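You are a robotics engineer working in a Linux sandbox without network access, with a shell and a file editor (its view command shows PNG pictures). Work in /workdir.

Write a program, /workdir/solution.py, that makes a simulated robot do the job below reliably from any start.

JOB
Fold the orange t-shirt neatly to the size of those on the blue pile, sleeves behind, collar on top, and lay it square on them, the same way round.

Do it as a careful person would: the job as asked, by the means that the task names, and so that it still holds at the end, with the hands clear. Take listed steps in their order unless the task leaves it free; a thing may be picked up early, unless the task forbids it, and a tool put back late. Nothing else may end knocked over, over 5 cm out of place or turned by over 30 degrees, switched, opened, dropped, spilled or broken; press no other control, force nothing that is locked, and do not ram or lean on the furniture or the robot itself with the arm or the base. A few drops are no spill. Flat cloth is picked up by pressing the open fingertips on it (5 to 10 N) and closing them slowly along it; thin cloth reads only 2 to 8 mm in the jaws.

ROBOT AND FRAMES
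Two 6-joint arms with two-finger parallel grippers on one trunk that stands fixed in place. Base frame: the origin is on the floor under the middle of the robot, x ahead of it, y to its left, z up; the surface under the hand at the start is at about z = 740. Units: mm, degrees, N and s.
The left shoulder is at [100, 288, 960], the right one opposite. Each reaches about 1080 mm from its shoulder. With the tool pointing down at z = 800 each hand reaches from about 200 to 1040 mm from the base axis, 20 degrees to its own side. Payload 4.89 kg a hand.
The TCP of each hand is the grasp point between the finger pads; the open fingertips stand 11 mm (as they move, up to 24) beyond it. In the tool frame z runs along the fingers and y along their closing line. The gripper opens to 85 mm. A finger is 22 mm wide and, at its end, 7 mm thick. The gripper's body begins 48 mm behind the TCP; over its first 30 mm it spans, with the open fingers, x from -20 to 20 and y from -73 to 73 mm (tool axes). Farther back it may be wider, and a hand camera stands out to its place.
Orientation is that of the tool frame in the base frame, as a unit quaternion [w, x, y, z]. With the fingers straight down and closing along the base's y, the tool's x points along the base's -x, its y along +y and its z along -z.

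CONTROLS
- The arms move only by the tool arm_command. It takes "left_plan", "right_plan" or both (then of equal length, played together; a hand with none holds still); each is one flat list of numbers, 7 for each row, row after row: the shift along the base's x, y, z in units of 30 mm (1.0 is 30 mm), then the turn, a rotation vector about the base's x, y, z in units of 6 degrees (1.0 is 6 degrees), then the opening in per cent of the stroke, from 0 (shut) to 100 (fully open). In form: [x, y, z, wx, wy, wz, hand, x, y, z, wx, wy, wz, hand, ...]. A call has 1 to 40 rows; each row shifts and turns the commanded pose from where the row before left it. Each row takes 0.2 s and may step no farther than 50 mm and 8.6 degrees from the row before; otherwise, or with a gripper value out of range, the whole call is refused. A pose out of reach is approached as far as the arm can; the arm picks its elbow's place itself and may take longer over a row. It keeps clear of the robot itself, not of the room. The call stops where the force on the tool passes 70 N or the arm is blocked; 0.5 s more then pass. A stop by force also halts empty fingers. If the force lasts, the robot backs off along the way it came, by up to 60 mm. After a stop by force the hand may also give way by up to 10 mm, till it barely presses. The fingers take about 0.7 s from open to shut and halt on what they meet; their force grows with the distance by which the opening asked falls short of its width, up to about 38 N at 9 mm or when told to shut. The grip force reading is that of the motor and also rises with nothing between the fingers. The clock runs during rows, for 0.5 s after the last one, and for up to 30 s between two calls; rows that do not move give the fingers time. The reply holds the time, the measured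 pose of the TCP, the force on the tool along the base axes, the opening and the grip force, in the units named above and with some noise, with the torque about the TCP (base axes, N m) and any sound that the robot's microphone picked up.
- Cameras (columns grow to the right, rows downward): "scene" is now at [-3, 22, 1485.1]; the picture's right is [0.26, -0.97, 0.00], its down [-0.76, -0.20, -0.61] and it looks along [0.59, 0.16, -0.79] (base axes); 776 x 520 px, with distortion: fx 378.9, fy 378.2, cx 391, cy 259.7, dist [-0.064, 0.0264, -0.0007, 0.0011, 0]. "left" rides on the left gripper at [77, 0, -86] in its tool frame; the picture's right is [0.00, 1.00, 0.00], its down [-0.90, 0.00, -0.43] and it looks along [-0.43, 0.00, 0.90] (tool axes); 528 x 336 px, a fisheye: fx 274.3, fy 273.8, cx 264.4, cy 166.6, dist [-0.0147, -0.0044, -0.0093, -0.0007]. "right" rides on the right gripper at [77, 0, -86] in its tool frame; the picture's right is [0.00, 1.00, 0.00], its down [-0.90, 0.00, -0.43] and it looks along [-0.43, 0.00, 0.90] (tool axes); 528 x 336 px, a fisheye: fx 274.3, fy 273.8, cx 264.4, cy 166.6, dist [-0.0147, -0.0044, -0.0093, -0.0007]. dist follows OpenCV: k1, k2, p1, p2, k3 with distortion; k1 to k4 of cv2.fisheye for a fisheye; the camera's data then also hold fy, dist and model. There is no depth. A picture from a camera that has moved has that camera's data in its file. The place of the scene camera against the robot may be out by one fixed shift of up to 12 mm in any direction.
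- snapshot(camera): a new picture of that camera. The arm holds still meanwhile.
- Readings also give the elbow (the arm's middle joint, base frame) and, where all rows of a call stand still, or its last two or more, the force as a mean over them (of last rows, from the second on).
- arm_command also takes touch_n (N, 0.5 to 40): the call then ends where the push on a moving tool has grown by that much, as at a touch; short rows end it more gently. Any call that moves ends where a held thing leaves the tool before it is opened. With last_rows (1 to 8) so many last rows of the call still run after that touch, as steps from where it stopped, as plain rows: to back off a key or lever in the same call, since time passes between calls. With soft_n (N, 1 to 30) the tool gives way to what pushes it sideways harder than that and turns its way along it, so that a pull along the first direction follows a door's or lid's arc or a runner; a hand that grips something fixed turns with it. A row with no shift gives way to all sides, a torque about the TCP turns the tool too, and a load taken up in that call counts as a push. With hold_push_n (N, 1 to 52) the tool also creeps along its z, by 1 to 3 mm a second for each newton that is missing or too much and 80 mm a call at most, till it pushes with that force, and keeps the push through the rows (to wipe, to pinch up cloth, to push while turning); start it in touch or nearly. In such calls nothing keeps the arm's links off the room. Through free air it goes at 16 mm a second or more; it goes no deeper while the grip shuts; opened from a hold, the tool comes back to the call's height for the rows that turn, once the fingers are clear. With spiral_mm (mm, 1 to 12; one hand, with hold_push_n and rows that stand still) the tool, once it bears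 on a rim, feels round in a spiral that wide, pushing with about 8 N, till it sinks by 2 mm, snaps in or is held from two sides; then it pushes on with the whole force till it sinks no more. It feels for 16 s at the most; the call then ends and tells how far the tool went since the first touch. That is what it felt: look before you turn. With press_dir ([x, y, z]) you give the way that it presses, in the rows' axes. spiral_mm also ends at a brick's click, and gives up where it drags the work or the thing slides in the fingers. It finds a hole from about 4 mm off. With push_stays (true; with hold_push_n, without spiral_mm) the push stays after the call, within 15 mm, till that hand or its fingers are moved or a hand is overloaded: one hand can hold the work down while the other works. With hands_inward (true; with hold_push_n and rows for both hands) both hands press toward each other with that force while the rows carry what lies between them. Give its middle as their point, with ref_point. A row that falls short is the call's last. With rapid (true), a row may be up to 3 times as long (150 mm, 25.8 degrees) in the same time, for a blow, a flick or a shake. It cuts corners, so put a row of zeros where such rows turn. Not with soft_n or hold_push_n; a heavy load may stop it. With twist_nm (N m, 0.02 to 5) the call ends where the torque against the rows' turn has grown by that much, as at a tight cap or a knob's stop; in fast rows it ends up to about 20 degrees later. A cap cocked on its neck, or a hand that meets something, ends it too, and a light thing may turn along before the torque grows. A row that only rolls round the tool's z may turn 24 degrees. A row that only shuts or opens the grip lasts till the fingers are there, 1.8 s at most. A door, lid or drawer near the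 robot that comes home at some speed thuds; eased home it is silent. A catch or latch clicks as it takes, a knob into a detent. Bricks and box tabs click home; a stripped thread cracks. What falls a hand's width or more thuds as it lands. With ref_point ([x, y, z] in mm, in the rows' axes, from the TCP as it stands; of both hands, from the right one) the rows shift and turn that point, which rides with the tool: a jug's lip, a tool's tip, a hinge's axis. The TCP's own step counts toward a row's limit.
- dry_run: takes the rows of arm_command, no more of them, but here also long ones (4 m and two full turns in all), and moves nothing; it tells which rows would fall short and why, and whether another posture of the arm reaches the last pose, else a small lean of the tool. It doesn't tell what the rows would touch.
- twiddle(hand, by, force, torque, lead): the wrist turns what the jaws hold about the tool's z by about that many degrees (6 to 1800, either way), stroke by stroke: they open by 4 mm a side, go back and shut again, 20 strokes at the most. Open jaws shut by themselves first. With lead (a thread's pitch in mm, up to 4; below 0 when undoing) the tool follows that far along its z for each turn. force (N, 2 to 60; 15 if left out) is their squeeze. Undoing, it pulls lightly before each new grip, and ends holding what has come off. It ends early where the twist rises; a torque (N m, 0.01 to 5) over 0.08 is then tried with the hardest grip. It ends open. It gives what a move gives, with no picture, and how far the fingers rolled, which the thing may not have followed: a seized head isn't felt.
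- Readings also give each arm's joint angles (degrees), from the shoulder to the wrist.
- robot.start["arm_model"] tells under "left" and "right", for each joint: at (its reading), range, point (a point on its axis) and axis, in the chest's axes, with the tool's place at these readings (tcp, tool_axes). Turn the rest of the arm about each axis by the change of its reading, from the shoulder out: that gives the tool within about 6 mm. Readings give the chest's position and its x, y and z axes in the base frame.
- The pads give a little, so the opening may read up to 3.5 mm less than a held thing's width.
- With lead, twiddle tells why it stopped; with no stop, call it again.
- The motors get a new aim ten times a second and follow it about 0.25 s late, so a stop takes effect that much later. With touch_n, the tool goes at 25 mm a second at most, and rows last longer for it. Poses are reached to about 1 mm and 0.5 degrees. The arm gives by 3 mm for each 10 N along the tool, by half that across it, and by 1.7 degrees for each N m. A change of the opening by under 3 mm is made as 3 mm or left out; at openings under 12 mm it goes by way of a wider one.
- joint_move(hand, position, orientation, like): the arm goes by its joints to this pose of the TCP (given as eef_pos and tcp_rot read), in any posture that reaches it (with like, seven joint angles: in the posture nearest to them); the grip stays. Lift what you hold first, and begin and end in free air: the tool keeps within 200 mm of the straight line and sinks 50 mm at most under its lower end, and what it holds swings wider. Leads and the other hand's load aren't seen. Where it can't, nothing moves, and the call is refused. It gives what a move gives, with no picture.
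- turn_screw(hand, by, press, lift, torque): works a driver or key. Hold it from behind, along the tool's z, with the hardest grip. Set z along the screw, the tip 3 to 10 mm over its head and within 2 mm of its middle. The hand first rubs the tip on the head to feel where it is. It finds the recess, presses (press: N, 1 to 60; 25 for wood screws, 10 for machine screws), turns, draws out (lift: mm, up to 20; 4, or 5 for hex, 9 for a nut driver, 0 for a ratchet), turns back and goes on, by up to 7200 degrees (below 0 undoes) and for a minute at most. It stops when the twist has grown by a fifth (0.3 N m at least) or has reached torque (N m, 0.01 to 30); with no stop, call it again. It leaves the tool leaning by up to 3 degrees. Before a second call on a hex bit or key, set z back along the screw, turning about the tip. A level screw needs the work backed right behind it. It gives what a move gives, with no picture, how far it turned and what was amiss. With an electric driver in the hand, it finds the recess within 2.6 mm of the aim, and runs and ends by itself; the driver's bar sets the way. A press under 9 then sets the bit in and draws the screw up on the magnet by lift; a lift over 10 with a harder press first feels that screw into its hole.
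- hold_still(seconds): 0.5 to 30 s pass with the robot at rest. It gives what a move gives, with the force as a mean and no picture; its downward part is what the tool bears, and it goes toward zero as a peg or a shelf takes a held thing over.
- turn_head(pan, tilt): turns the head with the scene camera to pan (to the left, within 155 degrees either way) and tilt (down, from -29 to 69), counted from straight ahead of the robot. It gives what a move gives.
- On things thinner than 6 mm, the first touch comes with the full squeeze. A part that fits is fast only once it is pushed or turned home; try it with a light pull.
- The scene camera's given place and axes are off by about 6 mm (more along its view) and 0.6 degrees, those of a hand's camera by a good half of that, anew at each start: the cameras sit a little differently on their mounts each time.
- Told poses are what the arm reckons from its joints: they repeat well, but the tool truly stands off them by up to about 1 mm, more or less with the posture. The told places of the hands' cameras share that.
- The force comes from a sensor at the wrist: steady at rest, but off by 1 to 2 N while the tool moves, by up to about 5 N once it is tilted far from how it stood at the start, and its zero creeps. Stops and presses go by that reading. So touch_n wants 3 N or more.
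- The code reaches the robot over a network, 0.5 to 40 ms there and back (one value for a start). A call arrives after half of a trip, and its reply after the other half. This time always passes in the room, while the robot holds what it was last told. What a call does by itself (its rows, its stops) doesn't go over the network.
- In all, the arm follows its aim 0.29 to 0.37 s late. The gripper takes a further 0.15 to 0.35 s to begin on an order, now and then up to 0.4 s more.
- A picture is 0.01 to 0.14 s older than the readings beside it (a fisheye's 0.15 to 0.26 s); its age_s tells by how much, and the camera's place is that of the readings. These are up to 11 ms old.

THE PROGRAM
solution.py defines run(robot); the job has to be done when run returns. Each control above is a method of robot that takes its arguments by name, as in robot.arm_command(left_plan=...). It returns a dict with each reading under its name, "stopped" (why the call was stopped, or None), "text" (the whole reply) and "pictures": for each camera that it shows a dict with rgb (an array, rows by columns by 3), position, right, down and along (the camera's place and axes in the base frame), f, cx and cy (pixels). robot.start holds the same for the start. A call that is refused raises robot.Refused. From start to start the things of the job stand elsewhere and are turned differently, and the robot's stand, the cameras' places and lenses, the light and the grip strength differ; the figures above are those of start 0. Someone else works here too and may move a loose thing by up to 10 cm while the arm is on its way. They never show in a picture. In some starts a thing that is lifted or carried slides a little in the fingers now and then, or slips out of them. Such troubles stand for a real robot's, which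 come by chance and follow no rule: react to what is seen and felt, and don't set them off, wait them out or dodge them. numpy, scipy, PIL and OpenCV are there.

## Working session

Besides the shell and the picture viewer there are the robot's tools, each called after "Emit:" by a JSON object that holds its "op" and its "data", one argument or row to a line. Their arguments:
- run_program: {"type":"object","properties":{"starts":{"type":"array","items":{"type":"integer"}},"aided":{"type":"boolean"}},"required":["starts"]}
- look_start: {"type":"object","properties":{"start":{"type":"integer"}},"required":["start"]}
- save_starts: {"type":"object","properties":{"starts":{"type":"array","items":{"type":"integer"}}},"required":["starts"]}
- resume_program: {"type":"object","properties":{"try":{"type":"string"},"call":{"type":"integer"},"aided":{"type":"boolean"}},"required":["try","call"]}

Start 0 reads:
time_s: 0.0
left_eef_pos: [540.2, 423.7, 1071.3]
left_tcp_rot: [0.0, 0.0, 1.0, 0.0]
left_wrist_force: [0.0, 0.0, 0.0]
left_moment: [0.0, 0.0, 0.0]
left_gripper_width: 85.3
left_grasp_force: 0.1
left_joint angles: [-16.6, -3.3, 0.0, 103.7, 100.4, 90.0, -16.7]
left_elbow: [39.0, 406.0, 1384.1]
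right_eef_pos: [559.1, -47.0, 1032.2]
right_tcp_rot: [0.0, 0.001, 1.0, 0.0]
right_wrist_force: [0.0, 0.0, 0.0]
right_moment: [0.0, 0.0, 0.0]
right_gripper_width: 85.3
right_grasp_force: 0.1
right_joint angles: [24.4, 17.4, 0.0, 86.1, 103.5, 90.0, 24.5]
right_elbow: [173.1, -360.9, 1366.0]
chest position: [0.0, 0.1, 960.0]
chest axes: [[1.0, -0.0002, 0.0], [0.0002, 1.0, 0.0], [0.0, 0.0, 1.0]]
head pan, tilt: [14.9, 52.2]
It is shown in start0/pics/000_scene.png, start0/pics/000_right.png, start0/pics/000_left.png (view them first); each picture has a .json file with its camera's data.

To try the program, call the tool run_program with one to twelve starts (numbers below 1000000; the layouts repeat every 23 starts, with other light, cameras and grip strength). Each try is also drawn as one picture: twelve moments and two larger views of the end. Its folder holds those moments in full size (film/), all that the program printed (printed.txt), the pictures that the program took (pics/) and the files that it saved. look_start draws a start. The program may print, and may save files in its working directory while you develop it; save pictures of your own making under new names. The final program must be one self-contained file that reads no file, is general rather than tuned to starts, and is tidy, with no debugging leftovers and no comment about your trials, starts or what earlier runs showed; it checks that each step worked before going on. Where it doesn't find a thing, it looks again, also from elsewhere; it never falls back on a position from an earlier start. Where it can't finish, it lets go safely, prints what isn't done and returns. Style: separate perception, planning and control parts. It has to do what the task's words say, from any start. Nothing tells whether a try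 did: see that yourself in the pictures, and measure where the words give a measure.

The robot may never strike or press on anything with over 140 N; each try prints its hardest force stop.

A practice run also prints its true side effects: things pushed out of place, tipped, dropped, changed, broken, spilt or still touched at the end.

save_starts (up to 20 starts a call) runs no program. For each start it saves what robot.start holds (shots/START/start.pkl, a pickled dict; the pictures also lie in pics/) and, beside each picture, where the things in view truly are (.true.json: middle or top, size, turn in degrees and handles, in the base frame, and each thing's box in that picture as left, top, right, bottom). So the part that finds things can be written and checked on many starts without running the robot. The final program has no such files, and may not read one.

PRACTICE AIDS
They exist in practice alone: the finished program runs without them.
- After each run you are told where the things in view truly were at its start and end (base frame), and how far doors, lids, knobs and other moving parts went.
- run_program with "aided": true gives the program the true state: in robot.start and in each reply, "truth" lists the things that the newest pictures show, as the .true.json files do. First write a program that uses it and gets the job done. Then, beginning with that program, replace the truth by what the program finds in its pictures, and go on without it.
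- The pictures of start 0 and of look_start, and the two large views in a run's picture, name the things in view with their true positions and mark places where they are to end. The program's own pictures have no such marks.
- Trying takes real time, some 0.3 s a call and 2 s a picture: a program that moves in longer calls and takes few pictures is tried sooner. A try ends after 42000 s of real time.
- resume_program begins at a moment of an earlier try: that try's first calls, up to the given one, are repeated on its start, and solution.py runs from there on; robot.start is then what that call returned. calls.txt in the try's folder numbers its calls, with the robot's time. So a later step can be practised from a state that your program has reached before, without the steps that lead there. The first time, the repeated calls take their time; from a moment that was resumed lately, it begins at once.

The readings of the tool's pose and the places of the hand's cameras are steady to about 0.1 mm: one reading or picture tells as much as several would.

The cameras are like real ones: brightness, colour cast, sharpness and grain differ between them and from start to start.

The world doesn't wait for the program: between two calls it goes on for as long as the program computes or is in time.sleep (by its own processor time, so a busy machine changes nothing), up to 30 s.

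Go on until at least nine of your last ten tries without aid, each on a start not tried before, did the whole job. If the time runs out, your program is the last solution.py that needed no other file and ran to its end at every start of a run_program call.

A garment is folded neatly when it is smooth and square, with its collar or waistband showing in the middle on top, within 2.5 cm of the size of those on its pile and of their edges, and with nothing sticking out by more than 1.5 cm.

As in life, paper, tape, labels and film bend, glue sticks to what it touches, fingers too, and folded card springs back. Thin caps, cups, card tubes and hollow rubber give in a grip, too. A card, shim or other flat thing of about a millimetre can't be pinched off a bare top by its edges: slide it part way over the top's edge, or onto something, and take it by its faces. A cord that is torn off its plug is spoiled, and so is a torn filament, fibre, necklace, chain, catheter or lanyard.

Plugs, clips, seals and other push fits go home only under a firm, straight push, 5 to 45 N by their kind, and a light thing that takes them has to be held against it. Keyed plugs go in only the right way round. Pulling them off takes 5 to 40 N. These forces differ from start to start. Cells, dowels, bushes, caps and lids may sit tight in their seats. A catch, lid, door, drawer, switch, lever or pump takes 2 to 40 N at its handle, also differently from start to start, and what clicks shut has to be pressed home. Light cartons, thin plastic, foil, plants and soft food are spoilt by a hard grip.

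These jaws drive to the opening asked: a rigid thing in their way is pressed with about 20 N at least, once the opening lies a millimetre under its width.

```bash
cd /workdir; ls -laR . | head -50; cat start0/pics/*.json; nproc; free -g; python3 -c "import numpy, scipy, cv2, PIL; print(numpy.__version__, scipy.__version__, cv2.__version__, PIL.__version__)"; python3 --version
```

```text
.:
total 16
drwxr-xr-x  4 agent agent 4096 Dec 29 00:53 .
drwxr-xr-x 22 root  root  4096 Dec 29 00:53 ..
drwxr-xr-x  2 agent agent 4096 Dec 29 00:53 pics
drwxr-xr-x  3 agent agent 4096 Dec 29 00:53 start0

./pics:
total 8
drwxr-xr-x 2 agent agent 4096 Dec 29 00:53 .
drwxr-xr-x 4 agent agent 4096 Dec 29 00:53 ..

./start0:
total 12
drwxr-xr-x 3 agent agent 4096 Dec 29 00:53 .
drwxr-xr-x 4 agent agent 4096 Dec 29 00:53 ..
drwxr-xr-x 2 agent agent 4096 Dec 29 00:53 pics

./start0/pics:
total 1104
drwxr-xr-x 2 agent agent   4096 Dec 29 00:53 .
drwxr-xr-x 3 agent agent   4096 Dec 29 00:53 ..
-rw-r--r-- 1 agent agent    268 Jan  1  1970 000_left.json
-rw-r--r-- 1 agent agent 262280 Jan  1  1970 000_left.png
-rw-r--r-- 1 agent agent    272 Jan  1  1970 000_right.json
-rw-r--r-- 1 agent agent 235748 Jan  1  1970 000_right.png
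-rw-r--r-- 1 agent agent    272 Jan  1  1970 000_scene.json
-rw-r--r-- 1 agent agent 605661 Jan  1  1970 000_scene.png
{"position": [463.2, 423.2, 1157.6], "right": [0.0008, 1.0, 0.0009], "down": [0.9029, -0.0011, 0.43], "along": [0.43, 0.0005, -0.9029], "f": 274.3, "cx": 264.4, "cy": 166.6, "fy": 273.8, "dist": [-0.0147, -0.0044, -0.0093, -0.0007], "model": "fisheye", "age_s": 0.171}{"position": [482.6, -47.0, 1118.8], "right": [0.0019, 1.0, 0.0017], "down": [0.9027, -0.0024, 0.4303], "along": [0.4303, 0.0007, -0.9027], "f": 274.3, "cx": 264.4, "cy": 166.6, "fy": 273.8, "dist": [-0.0147, -0.0044, -0.0093, -0.0007], "model": "fisheye", "age_s": 0.182}{"position": [-3.0, 22.0, 1485.1], "right": [0.2564, -0.9666, 0.0], "down": [-0.7638, -0.2026, -0.6128], "along": [0.5923, 0.1571, -0.7903], "f": 378.9, "cx": 391.0, "cy": 259.7, "fy": 378.2, "dist": [-0.064, 0.0264, -0.0007, 0.0011, 0], "model": "radial", "age_s": 0.023}2
               total        used        free      shared  buff/cache   available
Mem:               3           0           3           0           0           3
Swap:              0           0           0
2.3.5 1.16.1 4.12.0 12.3.0
Python 3.13.15
```

View /workdir/start0/pics/000_scene.png

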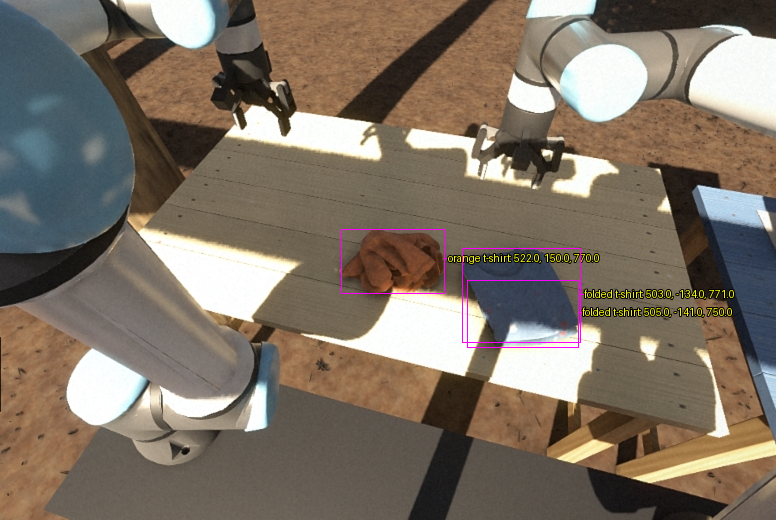

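View /workdir/start0/pics/000_right.png

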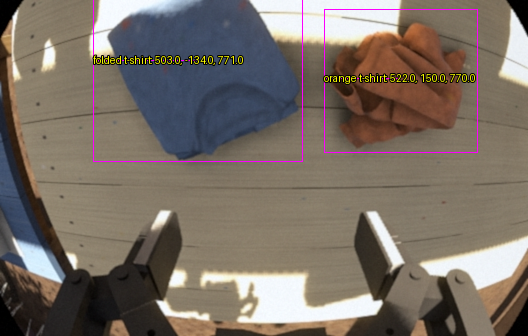

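View /workdir/start0/pics/000_left.png

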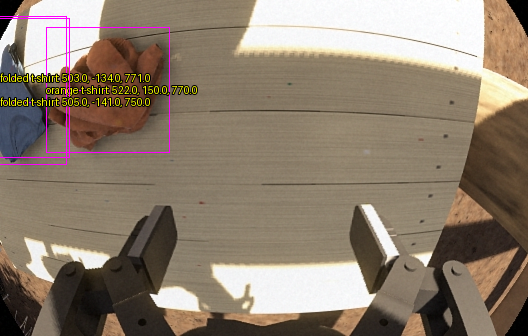

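Emit:
{"op": "save_starts", "data": {
  "starts": [0,1,2,3,4,5,6,7,8,9,10,11]
}}

```text
shots/0: start.pkl, pics/000_scene.true.json, pics/000_right.true.json, pics/000_left.true.json
shots/1: start.pkl, pics/000_scene.true.json, pics/000_right.true.json, pics/000_left.true.json
shots/2: start.pkl, pics/000_scene.true.json, pics/000_right.true.json, pics/000_left.true.json
shots/3: start.pkl, pics/000_scene.true.json, pics/000_right.true.json, pics/000_left.true.json
shots/4: start.pkl, pics/000_scene.true.json, pics/000_right.true.json, pics/000_left.true.json
shots/5: start.pkl, pics/000_scene.true.json, pics/000_right.true.json, pics/000_left.true.json
shots/6: start.pkl, pics/000_scene.true.json, pics/000_right.true.json, pics/000_left.true.json
shots/7: start.pkl, pics/000_scene.true.json, pics/000_right.true.json, pics/000_left.true.json
shots/8: start.pkl, pics/000_scene.true.json, pics/000_right.true.json, pics/000_left.true.json
shots/9: start.pkl, pics/000_scene.true.json, pics/000_right.true.json, pics/000_left.true.json
shots/10: start.pkl, pics/000_scene.true.json, pics/000_right.true.json, pics/000_left.true.json
shots/11: start.pkl, pics/000_scene.true.json, pics/000_right.true.json, pics/000_left.true.json
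```

Emit:
{"op": "save_starts", "data": {
  "starts": [12,13,14,15,16,17,18,19,20,21,22,23,24]
}}

```text
shots/12: start.pkl, pics/000_scene.true.json, pics/000_right.true.json, pics/000_left.true.json
shots/13: start.pkl, pics/000_scene.true.json, pics/000_right.true.json, pics/000_left.true.json
shots/14: start.pkl, pics/000_scene.true.json, pics/000_right.true.json, pics/000_left.true.json
shots/15: start.pkl, pics/000_scene.true.json, pics/000_right.true.json, pics/000_left.true.json
shots/16: start.pkl, pics/000_scene.true.json, pics/000_right.true.json, pics/000_left.true.json
shots/17: start.pkl, pics/000_scene.true.json, pics/000_right.true.json, pics/000_left.true.json
shots/18: start.pkl, pics/000_scene.true.json, pics/000_right.true.json, pics/000_left.true.json
shots/19: start.pkl, pics/000_scene.true.json, pics/000_right.true.json, pics/000_left.true.json
shots/20: start.pkl, pics/000_scene.true.json, pics/000_right.true.json, pics/000_left.true.json
shots/21: start.pkl, pics/000_scene.true.json, pics/000_right.true.json, pics/000_left.true.json
shots/22: start.pkl, pics/000_scene.true.json, pics/000_right.true.json, pics/000_left.true.json
shots/23: start.pkl, pics/000_scene.true.json, pics/000_right.true.json, pics/000_left.true.json
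shots/24: start.pkl, pics/000_scene.true.json, pics/000_right.true.json, pics/000_left.true.json
```

```bash
cd /workdir; ls shots/0 shots/0/pics; cat shots/0/pics/*.true.json; python3 -c "
import pickle
d=pickle.load(open('shots/0/start.pkl','rb'))
for k,v in d.items():
    if k=='pictures':
        for c,p in v.items(): print(c,{a:(b if a!='rgb' else b.shape) for a,b in p.items()})
    else: print(k,':',v)
"; pip list 2>/dev/null; which gcc g++ cc clang
```

```text
shots/0:
pics
start.pkl

shots/0/pics:
000_left.json
000_left.png
000_left.true.json
000_right.json
000_right.png
000_right.true.json
000_scene.json
000_scene.png
000_scene.true.json
{"time_s": 0.0, "things": [{"name": "orange t-shirt", "centre": [522.0, 150.0, 770.0], "corners": [[627.0, 93.0, 746.0], [541.0, 248.0, 749.0], [449.0, 261.0, 755.0], [492.0, 48.0, 753.0]], "top_z": 828.0, "own_corners": [[450.0, 184.0, 742.0], [506.0, 124.0, 745.0], [494.0, 68.0, 741.0], [485.0, 248.0, 741.0]], "lies_open": 0.18, "neck": [615.0, 107.0, 749.0], "box": [46, 27, 169, 152]}, {"name": "folded t-shirt", "centre": [503.0, -134.0, 771.0], "size": [215.0, 244.0, 21.0], "yaw": -64.0, "tilt": 0, "foot_top_z": [761.0, 781.0], "box": [-27, 16, 66, 164]}, {"name": "folded t-shirt", "centre": [505.0, -141.0, 750.0], "size": [215.0, 244.0, 21.0], "yaw": -66.0, "tilt": 0, "foot_top_z": [738.0, 762.0], "box": [-7, 18, 69, 157]}]}{"time_s": 0.0, "things": [{"name": "orange t-shirt", "centre": [522.0, 150.0, 770.0], "corners": [[627.0, 93.0, 746.0], [541.0, 248.0, 749.0], [449.0, 261.0, 755.0], [492.0, 48.0, 753.0]], "top_z": 828.0, "own_corners": [[450.0, 184.0, 742.0], [506.0, 124.0, 745.0], [494.0, 68.0, 741.0], [485.0, 248.0, 741.0]], "lies_open": 0.18, "neck": [615.0, 107.0, 749.0], "box": [324, 9, 477, 152]}, {"name": "folded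 t-shirt", "centre": [503.0, -134.0, 771.0], "size": [215.0, 244.0, 21.0], "yaw": -64.0, "tilt": 0, "foot_top_z": [761.0, 781.0], "box": [93, -36, 302, 161]}, {"name": "folded t-shirt", "centre": [505.0, -141.0, 750.0], "size": [215.0, 244.0, 21.0], "yaw": -66.0, "tilt": 0, "foot_top_z": [738.0, 762.0]}]}{"time_s": 0.0, "things": [{"name": "orange t-shirt", "centre": [522.0, 150.0, 770.0], "corners": [[627.0, 93.0, 746.0], [541.0, 248.0, 749.0], [449.0, 261.0, 755.0], [492.0, 48.0, 753.0]], "top_z": 828.0, "own_corners": [[450.0, 184.0, 742.0], [506.0, 124.0, 745.0], [494.0, 68.0, 741.0], [485.0, 248.0, 741.0]], "lies_open": 0.18, "neck": [615.0, 107.0, 749.0], "box": [341, 229, 444, 293]}, {"name": "folded t-shirt", "centre": [503.0, -134.0, 771.0], "size": [215.0, 244.0, 21.0], "yaw": -64.0, "tilt": 0, "foot_top_z": [761.0, 781.0], "box": [462, 248, 580, 342]}, {"name": "folded t-shirt", "centre": [505.0, -141.0, 750.0], "size": [215.0, 244.0, 21.0], "yaw": -66.0, "tilt": 0, "foot_top_z": [738.0, 762.0], "box": [467, 280, 578, 347]}]}stopped : None
text : time_s: 0.0
left_eef_pos: [540.2, 423.7, 1071.3]
left_tcp_rot: [0.0, 0.0, 1.0, 0.0]
left_wrist_force: [0.0, 0.0, 0.0]
left_moment: [0.0, 0.0, 0.0]
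left_gripper_width: 85.3
left_grasp_force: 0.1
left_joint angles: [-16.6, -3.3, 0.0, 103.7, 100.4, 90.0, -16.7]
left_elbow: [39.0, 406.0, 1384.1]
right_eef_pos: [559.1, -47.0, 1032.2]
right_tcp_rot: [0.0, 0.001, 1.0, 0.0]
right_wrist_force: [0.0, 0.0, 0.0]
right_moment: [0.0, 0.0, 0.0]
right_gripper_width: 85.3
right_grasp_force: 0.1
right_joint angles: [24.4, 17.4, 0.0, 86.1, 103.5, 90.0, 24.5]
right_elbow: [173.1, -360.9, 1366.0]
chest position: [0.0, 0.1, 960.0]
chest axes: [[1.0, -0.0002, 0.0], [0.0002, 1.0, 0.0], [0.0, 0.0, 1.0]]
head pan, tilt: [14.9, 52.2]
time_s : 0.0
left_eef_pos : [540.2, 423.7, 1071.3]
left_tcp_rot : [0.0, 0.0, 1.0, 0.0]
left_wrist_force : [0.0, 0.0, 0.0]
left_moment : [0.0, 0.0, 0.0]
left_gripper_width : 85.3
left_grasp_force : 0.1
left_joint angles : [-16.6, -3.3, 0.0, 103.7, 100.4, 90.0, -16.7]
left_elbow : [39.0, 406.0, 1384.1]
right_eef_pos : [559.1, -47.0, 1032.2]
right_tcp_rot : [0.0, 0.001, 1.0, 0.0]
right_wrist_force : [0.0, 0.0, 0.0]
right_moment : [0.0, 0.0, 0.0]
right_gripper_width : 85.3
right_grasp_force : 0.1
right_joint angles : [24.4, 17.4, 0.0, 86.1, 103.5, 90.0, 24.5]
right_elbow : [173.1, -360.9, 1366.0]
chest position : [0.0, 0.1, 960.0]
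chest axes : [[1.0, -0.0002, 0.0], [0.0002, 1.0, 0.0], [0.0, 0.0, 1.0]]
head pan, tilt : [14.9, 52.2]
scene {'position': array([  -3. ,   22. , 1485.1]), 'right': array([ 0.2564, -0.9666,  0.    ]), 'down': array([-0.7638, -0.2026, -0.6128]), 'along': array([ 0.5923,  0.1571, -0.7903]), 'f': 378.9, 'cx': 391.0, 'cy': 259.7, 'fy': 378.2, 'dist': array([-0.064 ,  0.0264, -0.0007,  0.0011,  0.    ]), 'model': 'radial', 'age_s': 0.023, 'rgb': (520, 776, 3)}
right {'position': array([ 482.6,  -47. , 1118.8]), 'right': array([0.0019, 1.    , 0.0017]), 'down': array([ 0.9027, -0.0024,  0.4303]), 'along': array([ 4.303e-01,  7.000e-04, -9.027e-01]), 'f': 274.3, 'cx': 264.4, 'cy': 166.6, 'fy': 273.8, 'dist': array([-0.0147, -0.0044, -0.0093, -0.0007]), 'model': 'fisheye', 'age_s': 0.182, 'rgb': (336, 528, 3)}
left {'position': array([ 463.2,  423.2, 1157.6]), 'right': array([8.e-04, 1.e+00, 9.e-04]), 'down': array([ 0.9029, -0.0011,  0.43  ]), 'along': array([ 4.300e-01,  5.000e-04, -9.029e-01]), 'f': 274.3, 'cx': 264.4, 'cy': 166.6, 'fy': 273.8, 'dist': array([-0.0147, -0.0044, -0.0093, -0.0007]), 'model': 'fisheye', 'age_s': 0.171, 'rgb': (336, 528, 3)}
arm_model : {'left': {'at': [-16.64, -3.28, 0.0, 103.7, 100.4, 90.0, -16.67], 'range': [[-170.0, 170.0], [-95.0, 112.0], [0.0, 0.0], [2.0, 164.0], [-66.0, 273.0], [-170.0, 170.0], [-175.0, 175.0]], 'point': [[60.0, 420.0, 0.0], [99.5, 287.8, 0.0], [99.5, 287.8, 0.0], [38.7, 406.3, 424.3], [408.1, 516.7, 353.4], [444.5, 395.1, 353.4], [540.3, 423.7, 253.4]], 'axis': [[0.0, 0.0, -1.0], [-0.2864, 0.9581, 0.0], [0.0, 0.0, 0.0], [-0.2864, 0.9581, 0.0], [0.2864, -0.9581, 0.0], [0.9581, 0.2864, -0.0002], [0.0002, 0.0001, 1.0]], 'slides': [False, False, False, False, False, False, False], 'tcp': [540.2, 423.7, 111.4], 'tool_axes': [[-1.0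, 0.0005, 0.0002], [0.0005, 1.0, -0.0001], [-0.0002, -0.0001, -1.0]]}, 'right': {'at': [24.35, 17.41, 0.0, 86.06, 103.49, 89.96, 24.46], 'range': [[-170.0, 170.0], [-95.0, 112.0], [0.0, 0.0], [2.0, 164.0], [-66.0, 273.0], [-170.0, 170.0], [-175.0, 175.0]], 'point': [[60.0, -420.0, 0.0], [3.1, -294.3, 0.0], [3.1, -294.3, 0.0], [173.0, -361.2, 405.5], [520.3, -204.0, 314.2], [467.9, -88.3, 314.2], [559.0, -47.0, 214.2]], 'axis': [[0.0, 0.0, 1.0], [-0.4124, 0.911, 0.0], [0.0, 0.0, 0.0], [-0.4124, 0.911, 0.0], [0.4124, -0.911, 0.0], [-0.911, -0.4124, -0.0003], [0.0, 0.0007, -1.0]], 'slides': [False, False, False, False, False, False, False], 'tcp': [559.0, -46.9, 72.2], 'tool_axes': [[-1.0, 0.0019, 0.0], [0.0019, 1.0, 0.0007], [0.0, 0.0007, -1.0]]}}which: no gcc in (/usr/local/sbin:/usr/local/bin:/usr/sbin:/usr/bin:/sbin:/bin)
which: no g++ in (/usr/local/sbin:/usr/local/bin:/usr/sbin:/usr/bin:/sbin:/bin)
which: no cc in (/usr/local/sbin:/usr/local/bin:/usr/sbin:/usr/bin:/sbin:/bin)
which: no clang in (/usr/local/sbin:/usr/local/bin:/usr/sbin:/usr/bin:/sbin:/bin)
```

```bash
cd /workdir; mkdir -p tools view; cat > tools/montage.py <<'EOF'
import sys, cv2, numpy as np
def montage(ims, cols, w=None):
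    if w: ims=[cv2.resize(i,(w,int(i.shape[0]*w/i.shape[1])),interpolation=cv2.INTER_AREA if w<i.shape[1] else cv2.INTER_CUBIC) for i in ims]
    H=max(i.shape[0] for i in ims); W=max(i.shape[1] for i in ims)
    rows=(len(ims)+cols-1)//cols
    out=np.zeros((rows*H,cols*W,3),np.uint8)
    for k,i in enumerate(ims):
        if i.ndim==2: i=cv2.cvtColor(i,cv2.COLOR_GRAY2BGR)
        out[k//cols*H:k//cols*H+i.shape[0],k%cols*W:k%cols*W+i.shape[1]]=i
    return out
if __name__=='__main__':
    out,cols,w=sys.argv[1],int(sys.argv[2]),int(sys.argv[3])
    ims=[]
    for f in sys.argv[4:]:
        i=cv2.imread(f); 
        i=cv2.resize(i,(w,int(i.shape[0]*w/i.shape[1])),interpolation=cv2.INTER_AREA if w<i.shape[1] else cv2.INTER_CUBIC)
        cv2.putText(i,f[-30:],(3,12),0,0.4,(0,255,255),1); ims.append(i)
    cv2.imwrite(out,montage(ims,cols))
EOF
python3 tools/montage.py view/m1.png 3 640 $(for i in $(seq 0 11); do echo shots/$i/pics/000_scene.png; done)
python3 tools/montage.py view/m2.png 3 640 $(for i in $(seq 12 23); do echo shots/$i/pics/000_scene.png; done)
python3 - <<'EOF'
import json,pickle
for i in range(25):
    d=pickle.load(open(f'shots/{i}/start.pkl','rb'))
    t=json.load(open(f'shots/{i}/pics/000_scene.true.json'))
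    print(i,d['left_eef_pos'],d['right_eef_pos'],d['chest position'],d['head pan, tilt'],d['pictures']['scene']['position'],d['pictures']['scene']['f'],d['pictures']['left']['f'])
    for th in t['things']:
        th.pop('box',None); th.pop('corners',None); print('    ',th)
EOF
```

```text
0 [540.2, 423.7, 1071.3] [559.1, -47.0, 1032.2] [0.0, 0.1, 960.0] [14.9, 52.2] [  -3.    22.  1485.1] 378.9 274.3
     {'name': 'orange t-shirt', 'centre': [522.0, 150.0, 770.0], 'top_z': 828.0, 'own_corners': [[450.0, 184.0, 742.0], [506.0, 124.0, 745.0], [494.0, 68.0, 741.0], [485.0, 248.0, 741.0]], 'lies_open': 0.18, 'neck': [615.0, 107.0, 749.0]}
     {'name': 'folded t-shirt', 'centre': [503.0, -134.0, 771.0], 'size': [215.0, 244.0, 21.0], 'yaw': -64.0, 'tilt': 0, 'foot_top_z': [761.0, 781.0]}
     {'name': 'folded t-shirt', 'centre': [505.0, -141.0, 750.0], 'size': [215.0, 244.0, 21.0], 'yaw': -66.0, 'tilt': 0, 'foot_top_z': [738.0, 762.0]}
1 [485.1, 281.3, 1098.2] [539.6, -153.0, 1029.0] [0.0, 0.0, 960.1] [6.3, 45.0] [   7.3   10.3 1496.4] 351.3 274.3
     {'name': 'orange t-shirt', 'centre': [720.0, 133.0, 770.0], 'top_z': 828.0, 'own_corners': [[640.0, 142.0, 742.0], [712.0, 103.0, 745.0], [719.0, 46.0, 741.0], [653.0, 213.0, 741.0]], 'lies_open': 0.18, 'neck': [821.0, 122.0, 749.0]}
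     {'name': 'folded t-shirt', 'centre': [660.0, -137.0, 771.0], 'size': [215.0, 244.0, 21.0], 'yaw': -71.0, 'tilt': 0, 'foot_top_z': [761.0, 781.0]}
     {'name': 'folded t-shirt', 'centre': [662.0, -139.0, 750.0], 'size': [215.0, 244.0, 21.0], 'yaw': -74.0, 'tilt': 0, 'foot_top_z': [738.0, 762.0]}
2 [636.0, 200.4, 1046.0] [577.7, -235.1, 1098.8] [-0.1, 0.1, 959.9] [-8.1, 46.4] [   5.6  -13.  1494.2] 330.8 274.3
     {'name': 'orange t-shirt', 'centre': [762.0, -20.0, 770.0], 'top_z': 828.0, 'own_corners': [[682.0, -29.0, 742.0], [762.0, -51.0, 745.0], [782.0, -104.0, 741.0], [678.0, 43.0, 741.0]], 'lies_open': 0.18, 'neck': [863.0, -7.0, 749.0]}
     {'name': 'folded t-shirt', 'centre': [819.0, -331.0, 771.0], 'size': [215.0, 244.0, 21.0], 'yaw': -64.0, 'tilt': 0, 'foot_top_z': [761.0, 781.0]}
     {'name': 'folded t-shirt', 'centre': [821.0, -339.0, 750.0], 'size': [215.0, 244.0, 21.0], 'yaw': -67.0, 'tilt': 0, 'foot_top_z': [738.0, 762.0]}
3 [426.7, 525.1, 1093.9] [557.7, -55.3, 1068.5] [-0.1, -0.1, 959.9] [26.1, 47.8] [  -4.3   40.1 1491.9] 388.1 274.3
     {'name': 'orange t-shirt', 'centre': [596.0, 301.0, 770.0], 'top_z': 828.0, 'own_corners': [[522.0, 333.0, 742.0], [581.0, 274.0, 745.0], [572.0, 218.0, 741.0], [554.0, 397.0, 741.0]], 'lies_open': 0.18, 'neck': [691.0, 263.0, 749.0]}
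     {'name': 'folded t-shirt', 'centre': [650.0, -67.0, 771.0], 'size': [215.0, 244.0, 21.0], 'yaw': -72.0, 'tilt': 0, 'foot_top_z': [761.0, 781.0]}
     {'name': 'folded t-shirt', 'centre': [652.0, -69.0, 750.0], 'size': [215.0, 244.0, 21.0], 'yaw': -74.0, 'tilt': 0, 'foot_top_z': [738.0, 762.0]}
4 [548.4, 242.0, 1001.1] [674.6, -354.4, 1026.1] [-0.1, -0.1, 960.2] [1.5, 44.0] [   8.9    2.5 1498. ] 325.2 274.3
     {'name': 'orange t-shirt', 'centre': [778.0, -47.0, 770.0], 'top_z': 828.0, 'own_corners': [[699.0, -37.0, 742.0], [771.0, -77.0, 745.0], [777.0, -134.0, 741.0], [712.0, 34.0, 741.0]], 'lies_open': 0.18, 'neck': [880.0, -59.0, 749.0]}
     {'name': 'folded t-shirt', 'centre': [853.0, -417.0, 771.0], 'size': [215.0, 244.0, 21.0], 'yaw': -111.0, 'tilt': 0, 'foot_top_z': [761.0, 781.0]}
     {'name': 'folded t-shirt', 'centre': [848.0, -421.0, 750.0], 'size': [215.0, 244.0, 21.0], 'yaw': -114.0, 'tilt': 0, 'foot_top_z': [738.0, 762.0]}
5 [664.6, 373.5, 1074.3] [545.2, -129.4, 1064.6] [-0.1, -0.1, 960.0] [4.2, 49.1] [   3.3    6.6 1489.9] 321.8 274.3
     {'name': 'orange t-shirt', 'centre': [620.0, 49.0, 770.0], 'top_z': 828.0, 'own_corners': [[550.0, 91.0, 742.0], [601.0, 25.0, 745.0], [584.0, -30.0, 741.0], [591.0, 150.0, 741.0]], 'lies_open': 0.18, 'neck': [708.0, -2.0, 749.0]}
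     {'name': 'folded t-shirt', 'centre': [562.0, -233.0, 771.0], 'size': [215.0, 244.0, 21.0], 'yaw': -105.0, 'tilt': 0, 'foot_top_z': [761.0, 781.0]}
     {'name': 'folded t-shirt', 'centre': [558.0, -244.0, 750.0], 'size': [215.0, 244.0, 21.0], 'yaw': -107.0, 'tilt': 0, 'foot_top_z': [738.0, 762.0]}
6 [543.4, 134.8, 1026.1] [521.3, -206.1, 1092.2] [0.1, -0.1, 960.1] [-0.9, 46.8] [ 6.1000e+00 -1.4000e+00  1.4935e+03] 372.8 274.3
     {'name': 'orange t-shirt', 'centre': [678.0, -61.0, 770.0], 'top_z': 828.0, 'own_corners': [[612.0, -15.0, 742.0], [657.0, -84.0, 745.0], [636.0, -137.0, 741.0], [657.0, 42.0, 741.0]], 'lies_open': 0.18, 'neck': [762.0, -119.0, 749.0]}
     {'name': 'folded t-shirt', 'centre': [649.0, -326.0, 771.0], 'size': [215.0, 244.0, 21.0], 'yaw': -92.0, 'tilt': 0, 'foot_top_z': [761.0, 781.0]}
     {'name': 'folded t-shirt', 'centre': [646.0, -337.0, 750.0], 'size': [215.0, 244.0, 21.0], 'yaw': -94.0, 'tilt': 0, 'foot_top_z': [738.0, 762.0]}
7 [534.6, 168.5, 1009.8] [653.1, -264.5, 1018.1] [0.0, -0.1, 960.1] [-8.3, 43.4] [   8.6  -13.7 1499.1] 334.0 274.3
     {'name': 'orange t-shirt', 'centre': [820.0, -34.0, 770.0], 'top_z': 828.0, 'own_corners': [[899.0, -47.0, 742.0], [828.0, -4.0, 745.0], [823.0, 52.0, 741.0], [883.0, -117.0, 741.0]], 'lies_open': 0.18, 'neck': [719.0, -19.0, 749.0]}
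     {'name': 'folded t-shirt', 'centre': [719.0, 351.0, 771.0], 'size': [215.0, 244.0, 21.0], 'yaw': 89.0, 'tilt': 0, 'foot_top_z': [761.0, 781.0]}
     {'name': 'folded t-shirt', 'centre': [722.0, 361.0, 750.0], 'size': [215.0, 244.0, 21.0], 'yaw': 86.0, 'tilt': 0, 'foot_top_z': [738.0, 762.0]}
8 [636.1, 213.8, 1049.9] [529.2, -281.4, 1016.1] [0.0, 0.1, 960.2] [-5.7, 42.8] [   9.7   -9.4 1500.1] 401.1 274.3
     {'name': 'orange t-shirt', 'centre': [794.0, -61.0, 770.0], 'top_z': 828.0, 'own_corners': [[875.0, -66.0, 742.0], [800.0, -31.0, 745.0], [789.0, 25.0, 741.0], [866.0, -138.0, 741.0]], 'lies_open': 0.18, 'neck': [693.0, -57.0, 749.0]}
     {'name': 'folded t-shirt', 'centre': [787.0, 313.0, 771.0], 'size': [215.0, 244.0, 21.0], 'yaw': 89.0, 'tilt': 0, 'foot_top_z': [761.0, 781.0]}
     {'name': 'folded t-shirt', 'centre': [790.0, 322.0, 750.0], 'size': [215.0, 244.0, 21.0], 'yaw': 87.0, 'tilt': 0, 'foot_top_z': [738.0, 762.0]}
9 [651.6, 270.9, 1004.0] [651.5, -321.8, 1007.2] [0.1, 0.1, 960.1] [-0.5, 42.3] [ 1.0600e+01 -9.0000e-01  1.5009e+03] 315.7 274.3
     {'name': 'orange t-shirt', 'centre': [784.0, -37.0, 770.0], 'top_z': 828.0, 'own_corners': [[721.0, 13.0, 742.0], [762.0, -59.0, 745.0], [738.0, -110.0, 741.0], [769.0, 67.0, 741.0]], 'lies_open': 0.18, 'neck': [864.0, -99.0, 749.0]}
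     {'name': 'folded t-shirt', 'centre': [716.0, -324.0, 771.0], 'size': [215.0, 244.0, 21.0], 'yaw': -90.0, 'tilt': 0, 'foot_top_z': [761.0, 781.0]}
     {'name': 'folded t-shirt', 'centre': [714.0, -333.0, 750.0], 'size': [215.0, 244.0, 21.0], 'yaw': -93.0, 'tilt': 0, 'foot_top_z': [738.0, 762.0]}
10 [559.0, 46.3, 1026.8] [483.4, -422.5, 1063.3] [0.0, 0.1, 960.0] [-9.2, 44.3] [   7.4  -15.1 1497.6] 329.4 274.3
     {'name': 'orange t-shirt', 'centre': [762.0, -168.0, 770.0], 'top_z': 828.0, 'own_corners': [[835.0, -201.0, 742.0], [777.0, -142.0, 745.0], [787.0, -86.0, 741.0], [802.0, -265.0, 741.0]], 'lies_open': 0.18, 'neck': [668.0, -128.0, 749.0]}
     {'name': 'folded t-shirt', 'centre': [744.0, 140.0, 771.0], 'size': [215.0, 244.0, 21.0], 'yaw': 118.0, 'tilt': 0, 'foot_top_z': [761.0, 781.0]}
     {'name': 'folded t-shirt', 'centre': [742.0, 147.0, 750.0], 'size': [215.0, 244.0, 21.0], 'yaw': 116.0, 'tilt': 0, 'foot_top_z': [738.0, 762.0]}
11 [533.0, 174.0, 1010.0] [531.0, -180.2, 1066.5] [0.0, -0.1, 960.2] [4.2, 46.6] [   6.     6.8 1493.8] 315.7 274.3
     {'name': 'orange t-shirt', 'centre': [662.0, 57.0, 770.0], 'top_z': 828.0, 'own_corners': [[591.0, 93.0, 742.0], [645.0, 31.0, 745.0], [633.0, -24.0, 741.0], [627.0, 156.0, 741.0]], 'lies_open': 0.18, 'neck': [754.0, 12.0, 749.0]}
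     {'name': 'folded t-shirt', 'centre': [717.0, -384.0, 771.0], 'size': [215.0, 244.0, 21.0], 'yaw': -87.0, 'tilt': 0, 'foot_top_z': [761.0, 781.0]}
     {'name': 'folded t-shirt', 'centre': [717.0, -391.0, 750.0], 'size': [215.0, 244.0, 21.0], 'yaw': -90.0, 'tilt': 0, 'foot_top_z': [738.0, 762.0]}
12 [432.8, 511.6, 1000.9] [471.2, 54.4, 1080.9] [0.0, -0.1, 960.0] [30.4, 51.5] [ -11.2   43.9 1486.1] 339.1 274.3
     {'name': 'orange t-shirt', 'centre': [512.0, 288.0, 770.0], 'top_z': 828.0, 'own_corners': [[450.0, 340.0, 742.0], [490.0, 267.0, 745.0], [465.0, 216.0, 741.0], [499.0, 393.0, 741.0]], 'lies_open': 0.18, 'neck': [591.0, 224.0, 749.0]}
     {'name': 'folded t-shirt', 'centre': [523.0, -186.0, 771.0], 'size': [215.0, 244.0, 21.0], 'yaw': -75.0, 'tilt': 0, 'foot_top_z': [761.0, 781.0]}
     {'name': 'folded t-shirt', 'centre': [526.0, -187.0, 750.0], 'size': [215.0, 244.0, 21.0], 'yaw': -77.0, 'tilt': 0, 'foot_top_z': [738.0, 762.0]}
13 [673.6, 207.5, 1020.4] [601.6, -311.8, 1014.4] [0.0, -0.1, 960.2] [-2.1, 50.3] [   2.    -3.2 1487.9] 376.5 274.3
     {'name': 'orange t-shirt', 'centre': [591.0, -59.0, 770.0], 'top_z': 828.0, 'own_corners': [[513.0, -41.0, 742.0], [581.0, -88.0, 745.0], [582.0, -145.0, 741.0], [533.0, 28.0, 741.0]], 'lies_open': 0.18, 'neck': [691.0, -80.0, 749.0]}
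     {'name': 'folded t-shirt', 'centre': [720.0, -325.0, 771.0], 'size': [215.0, 244.0, 21.0], 'yaw': -92.0, 'tilt': 0, 'foot_top_z': [761.0, 781.0]}
     {'name': 'folded t-shirt', 'centre': [718.0, -336.0, 750.0], 'size': [215.0, 244.0, 21.0], 'yaw': -94.0, 'tilt': 0, 'foot_top_z': [738.0, 762.0]}
14 [649.9, 349.3, 1015.7] [638.0, -259.8, 1013.5] [0.0, -0.0, 959.9] [-2.4, 52.5] [-5.0000e-01 -3.6000e+00  1.4847e+03] 361.9 274.3
     {'name': 'orange t-shirt', 'centre': [565.0, 37.0, 770.0], 'top_z': 828.0, 'own_corners': [[489.0, 61.0, 742.0], [553.0, 9.0, 745.0], [549.0, -48.0, 741.0], [515.0, 129.0, 741.0]], 'lies_open': 0.18, 'neck': [663.0, 7.0, 749.0]}
     {'name': 'folded t-shirt', 'centre': [588.0, -324.0, 771.0], 'size': [215.0, 244.0, 21.0], 'yaw': -72.0, 'tilt': 0, 'foot_top_z': [761.0, 781.0]}
     {'name': 'folded t-shirt', 'centre': [590.0, -326.0, 750.0], 'size': [215.0, 244.0, 21.0], 'yaw': -75.0, 'tilt': 0, 'foot_top_z': [738.0, 762.0]}
15 [558.6, 42.5, 1094.1] [495.2, -349.2, 1042.7] [-0.1, -0.0, 959.9] [-16.3, 56.0] [  -8.2  -22.8 1479.5] 314.8 274.3
     {'name': 'orange t-shirt', 'centre': [472.0, -108.0, 770.0], 'top_z': 828.0, 'own_corners': [[391.0, -103.0, 742.0], [466.0, -138.0, 745.0], [476.0, -194.0, 741.0], [400.0, -31.0, 741.0]], 'lies_open': 0.18, 'neck': [573.0, -113.0, 749.0]}
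     {'name': 'folded t-shirt', 'centre': [522.0, -469.0, 771.0], 'size': [215.0, 244.0, 21.0], 'yaw': -96.0, 'tilt': 0, 'foot_top_z': [761.0, 781.0]}
     {'name': 'folded t-shirt', 'centre': [519.0, -482.0, 750.0], 'size': [215.0, 244.0, 21.0], 'yaw': -98.0, 'tilt': 0, 'foot_top_z': [738.0, 762.0]}
16 [539.4, 252.0, 1089.3] [664.3, -209.4, 1024.8] [-0.0, -0.2, 960.2] [4.6, 53.4] [  -1.9    6.8 1483.2] 369.8 274.3
     {'name': 'orange t-shirt', 'centre': [527.0, 16.0, 770.0], 'top_z': 828.0, 'own_corners': [[446.0, 17.0, 742.0], [522.0, -15.0, 745.0], [535.0, -70.0, 741.0], [452.0, 90.0, 741.0]], 'lies_open': 0.17, 'neck': [629.0, 15.0, 749.0]}
     {'name': 'folded t-shirt', 'centre': [592.0, -249.0, 771.0], 'size': [215.0, 244.0, 21.0], 'yaw': -118.0, 'tilt': 0, 'foot_top_z': [761.0, 781.0]}
     {'name': 'folded t-shirt', 'centre': [586.0, -250.0, 750.0], 'size': [215.0, 244.0, 21.0], 'yaw': -120.0, 'tilt': 0, 'foot_top_z': [738.0, 762.0]}
17 [491.5, 269.1, 1105.0] [523.1, -201.8, 1035.6] [0.1, -0.0, 960.0] [16.1, 50.1] [-1.2000e+00  2.4600e+01  1.4883e+03] 398.2 274.3
     {'name': 'orange t-shirt', 'centre': [599.0, 117.0, 770.0], 'top_z': 828.0, 'own_corners': [[530.0, 159.0, 742.0], [580.0, 93.0, 745.0], [563.0, 39.0, 741.0], [571.0, 219.0, 741.0]], 'lies_open': 0.18, 'neck': [686.0, 66.0, 749.0]}
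     {'name': 'folded t-shirt', 'centre': [606.0, -240.0, 771.0], 'size': [215.0, 244.0, 21.0], 'yaw': -101.0, 'tilt': 0, 'foot_top_z': [761.0, 781.0]}
     {'name': 'folded t-shirt', 'centre': [603.0, -254.0, 750.0], 'size': [215.0, 244.0, 21.0], 'yaw': -103.0, 'tilt': 0, 'foot_top_z': [738.0, 762.0]}
18 [680.4, 373.2, 1020.4] [531.2, -179.3, 1028.6] [0.1, 0.1, 959.8] [6.2, 44.5] [   7.8   10.2 1497.2] 319.4 274.3
     {'name': 'orange t-shirt', 'centre': [814.0, 19.0, 770.0], 'top_z': 828.0, 'own_corners': [[892.0, 2.0, 742.0], [824.0, 48.0, 745.0], [822.0, 105.0, 741.0], [873.0, -68.0, 741.0]], 'lies_open': 0.18, 'neck': [714.0, 39.0, 749.0]}
     {'name': 'folded t-shirt', 'centre': [815.0, 337.0, 771.0], 'size': [215.0, 244.0, 21.0], 'yaw': 85.0, 'tilt': 0, 'foot_top_z': [761.0, 781.0]}
     {'name': 'folded t-shirt', 'centre': [818.0, 350.0, 750.0], 'size': [215.0, 244.0, 21.0], 'yaw': 83.0, 'tilt': 0, 'foot_top_z': [738.0, 762.0]}
19 [495.8, 262.1, 1061.1] [613.2, -118.4, 1022.4] [-0.0, -0.0, 959.9] [13.6, 42.1] [   8.1   22.7 1501.3] 312.7 274.3
     {'name': 'orange t-shirt', 'centre': [843.0, 155.0, 770.0], 'top_z': 828.0, 'own_corners': [[777.0, 201.0, 742.0], [822.0, 132.0, 745.0], [801.0, 79.0, 741.0], [822.0, 258.0, 741.0]], 'lies_open': 0.18, 'neck': [926.0, 97.0, 749.0]}
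     {'name': 'folded t-shirt', 'centre': [838.0, -280.0, 771.0], 'size': [215.0, 244.0, 21.0], 'yaw': -89.0, 'tilt': 0, 'foot_top_z': [761.0, 781.0]}
     {'name': 'folded t-shirt', 'centre': [836.0, -289.0, 750.0], 'size': [215.0, 244.0, 21.0], 'yaw': -92.0, 'tilt': 0, 'foot_top_z': [738.0, 762.0]}
20 [549.9, 223.7, 1001.6] [583.4, -142.0, 1061.9] [0.0, -0.0, 959.9] [7.2, 44.1] [   8.1   11.9 1497.9] 363.5 274.3
     {'name': 'orange t-shirt', 'centre': [757.0, 75.0, 770.0], 'top_z': 828.0, 'own_corners': [[830.0, 42.0, 742.0], [772.0, 102.0, 745.0], [783.0, 158.0, 741.0], [796.0, -22.0, 741.0]], 'lies_open': 0.18, 'neck': [663.0, 116.0, 749.0]}
     {'name': 'folded t-shirt', 'centre': [699.0, 477.0, 771.0], 'size': [215.0, 244.0, 21.0], 'yaw': 107.0, 'tilt': 0, 'foot_top_z': [761.0, 781.0]}
     {'name': 'folded t-shirt', 'centre': [697.0, 479.0, 750.0], 'size': [215.0, 244.0, 21.0], 'yaw': 104.0, 'tilt': 0, 'foot_top_z': [738.0, 762.0]}
21 [703.2, 316.6, 1010.1] [516.2, -218.1, 1049.7] [0.1, 0.0, 960.1] [-0.8, 42.4] [ 1.0400e+01 -1.3000e+00  1.5006e+03] 398.9 274.3
     {'name': 'orange t-shirt', 'centre': [808.0, 14.0, 770.0], 'top_z': 828.0, 'own_corners': [[888.0, 5.0, 742.0], [815.0, 44.0, 745.0], [808.0, 101.0, 741.0], [876.0, -66.0, 741.0]], 'lies_open': 0.18, 'neck': [707.0, 24.0, 749.0]}
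     {'name': 'folded t-shirt', 'centre': [842.0, 268.0, 771.0], 'size': [215.0, 244.0, 21.0], 'yaw': 97.0, 'tilt': 0, 'foot_top_z': [761.0, 781.0]}
     {'name': 'folded t-shirt', 'centre': [840.0, 271.0, 750.0], 'size': [215.0, 244.0, 21.0], 'yaw': 94.0, 'tilt': 0, 'foot_top_z': [738.0, 762.0]}
22 [595.1, 362.4, 1070.5] [550.9, -102.9, 1087.3] [-0.0, 0.1, 960.1] [18.2, 44.9] [   3.4   29.4 1496.6] 381.0 274.3
     {'name': 'orange t-shirt', 'centre': [827.0, 212.0, 770.0], 'top_z': 828.0, 'own_corners': [[764.0, 263.0, 742.0], [805.0, 190.0, 745.0], [781.0, 139.0, 741.0], [813.0, 316.0, 741.0]], 'lies_open': 0.18, 'neck': [907.0, 149.0, 749.0]}
     {'name': 'folded t-shirt', 'centre': [775.0, -296.0, 771.0], 'size': [215.0, 244.0, 21.0], 'yaw': -112.0, 'tilt': 0, 'foot_top_z': [761.0, 781.0]}
     {'name': 'folded t-shirt', 'centre': [770.0, -300.0, 750.0], 'size': [215.0, 244.0, 21.0], 'yaw': -115.0, 'tilt': 0, 'foot_top_z': [738.0, 762.0]}
23 [486.3, 524.3, 1012.1] [560.5, -5.2, 1001.4] [-0.1, -0.2, 960.0] [11.1, 52.7] [  -2.3   16.4 1484.4] 370.0 274.3
     {'name': 'orange t-shirt', 'centre': [522.0, 150.0, 770.0], 'top_z': 828.0, 'own_corners': [[450.0, 185.0, 742.0], [506.0, 124.0, 745.0], [494.0, 68.0, 741.0], [485.0, 248.0, 741.0]], 'lies_open': 0.18, 'neck': [615.0, 107.0, 749.0]}
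     {'name': 'folded t-shirt', 'centre': [503.0, -134.0, 771.0], 'size': [215.0, 244.0, 21.0], 'yaw': -64.0, 'tilt': 0, 'foot_top_z': [761.0, 781.0]}
     {'name': 'folded t-shirt', 'centre': [505.0, -141.0, 750.0], 'size': [215.0, 244.0, 21.0], 'yaw': -66.0, 'tilt': 0, 'foot_top_z': [738.0, 762.0]}
24 [636.5, 385.1, 1108.8] [554.3, -82.1, 1034.3] [-0.1, 0.1, 960.0] [12.3, 45.4] [   5.4   19.9 1495.7] 394.8 274.3
     {'name': 'orange t-shirt', 'centre': [720.0, 133.0, 770.0], 'top_z': 828.0, 'own_corners': [[640.0, 142.0, 742.0], [712.0, 103.0, 745.0], [719.0, 46.0, 741.0], [653.0, 213.0, 741.0]], 'lies_open': 0.18, 'neck': [821.0, 122.0, 749.0]}
     {'name': 'folded t-shirt', 'centre': [660.0, -137.0, 771.0], 'size': [215.0, 244.0, 21.0], 'yaw': -71.0, 'tilt': 0, 'foot_top_z': [761.0, 781.0]}
     {'name': 'folded t-shirt', 'centre': [662.0, -139.0, 750.0], 'size': [215.0, 244.0, 21.0], 'yaw': -74.0, 'tilt': 0, 'foot_top_z': [738.0, 762.0]}
```

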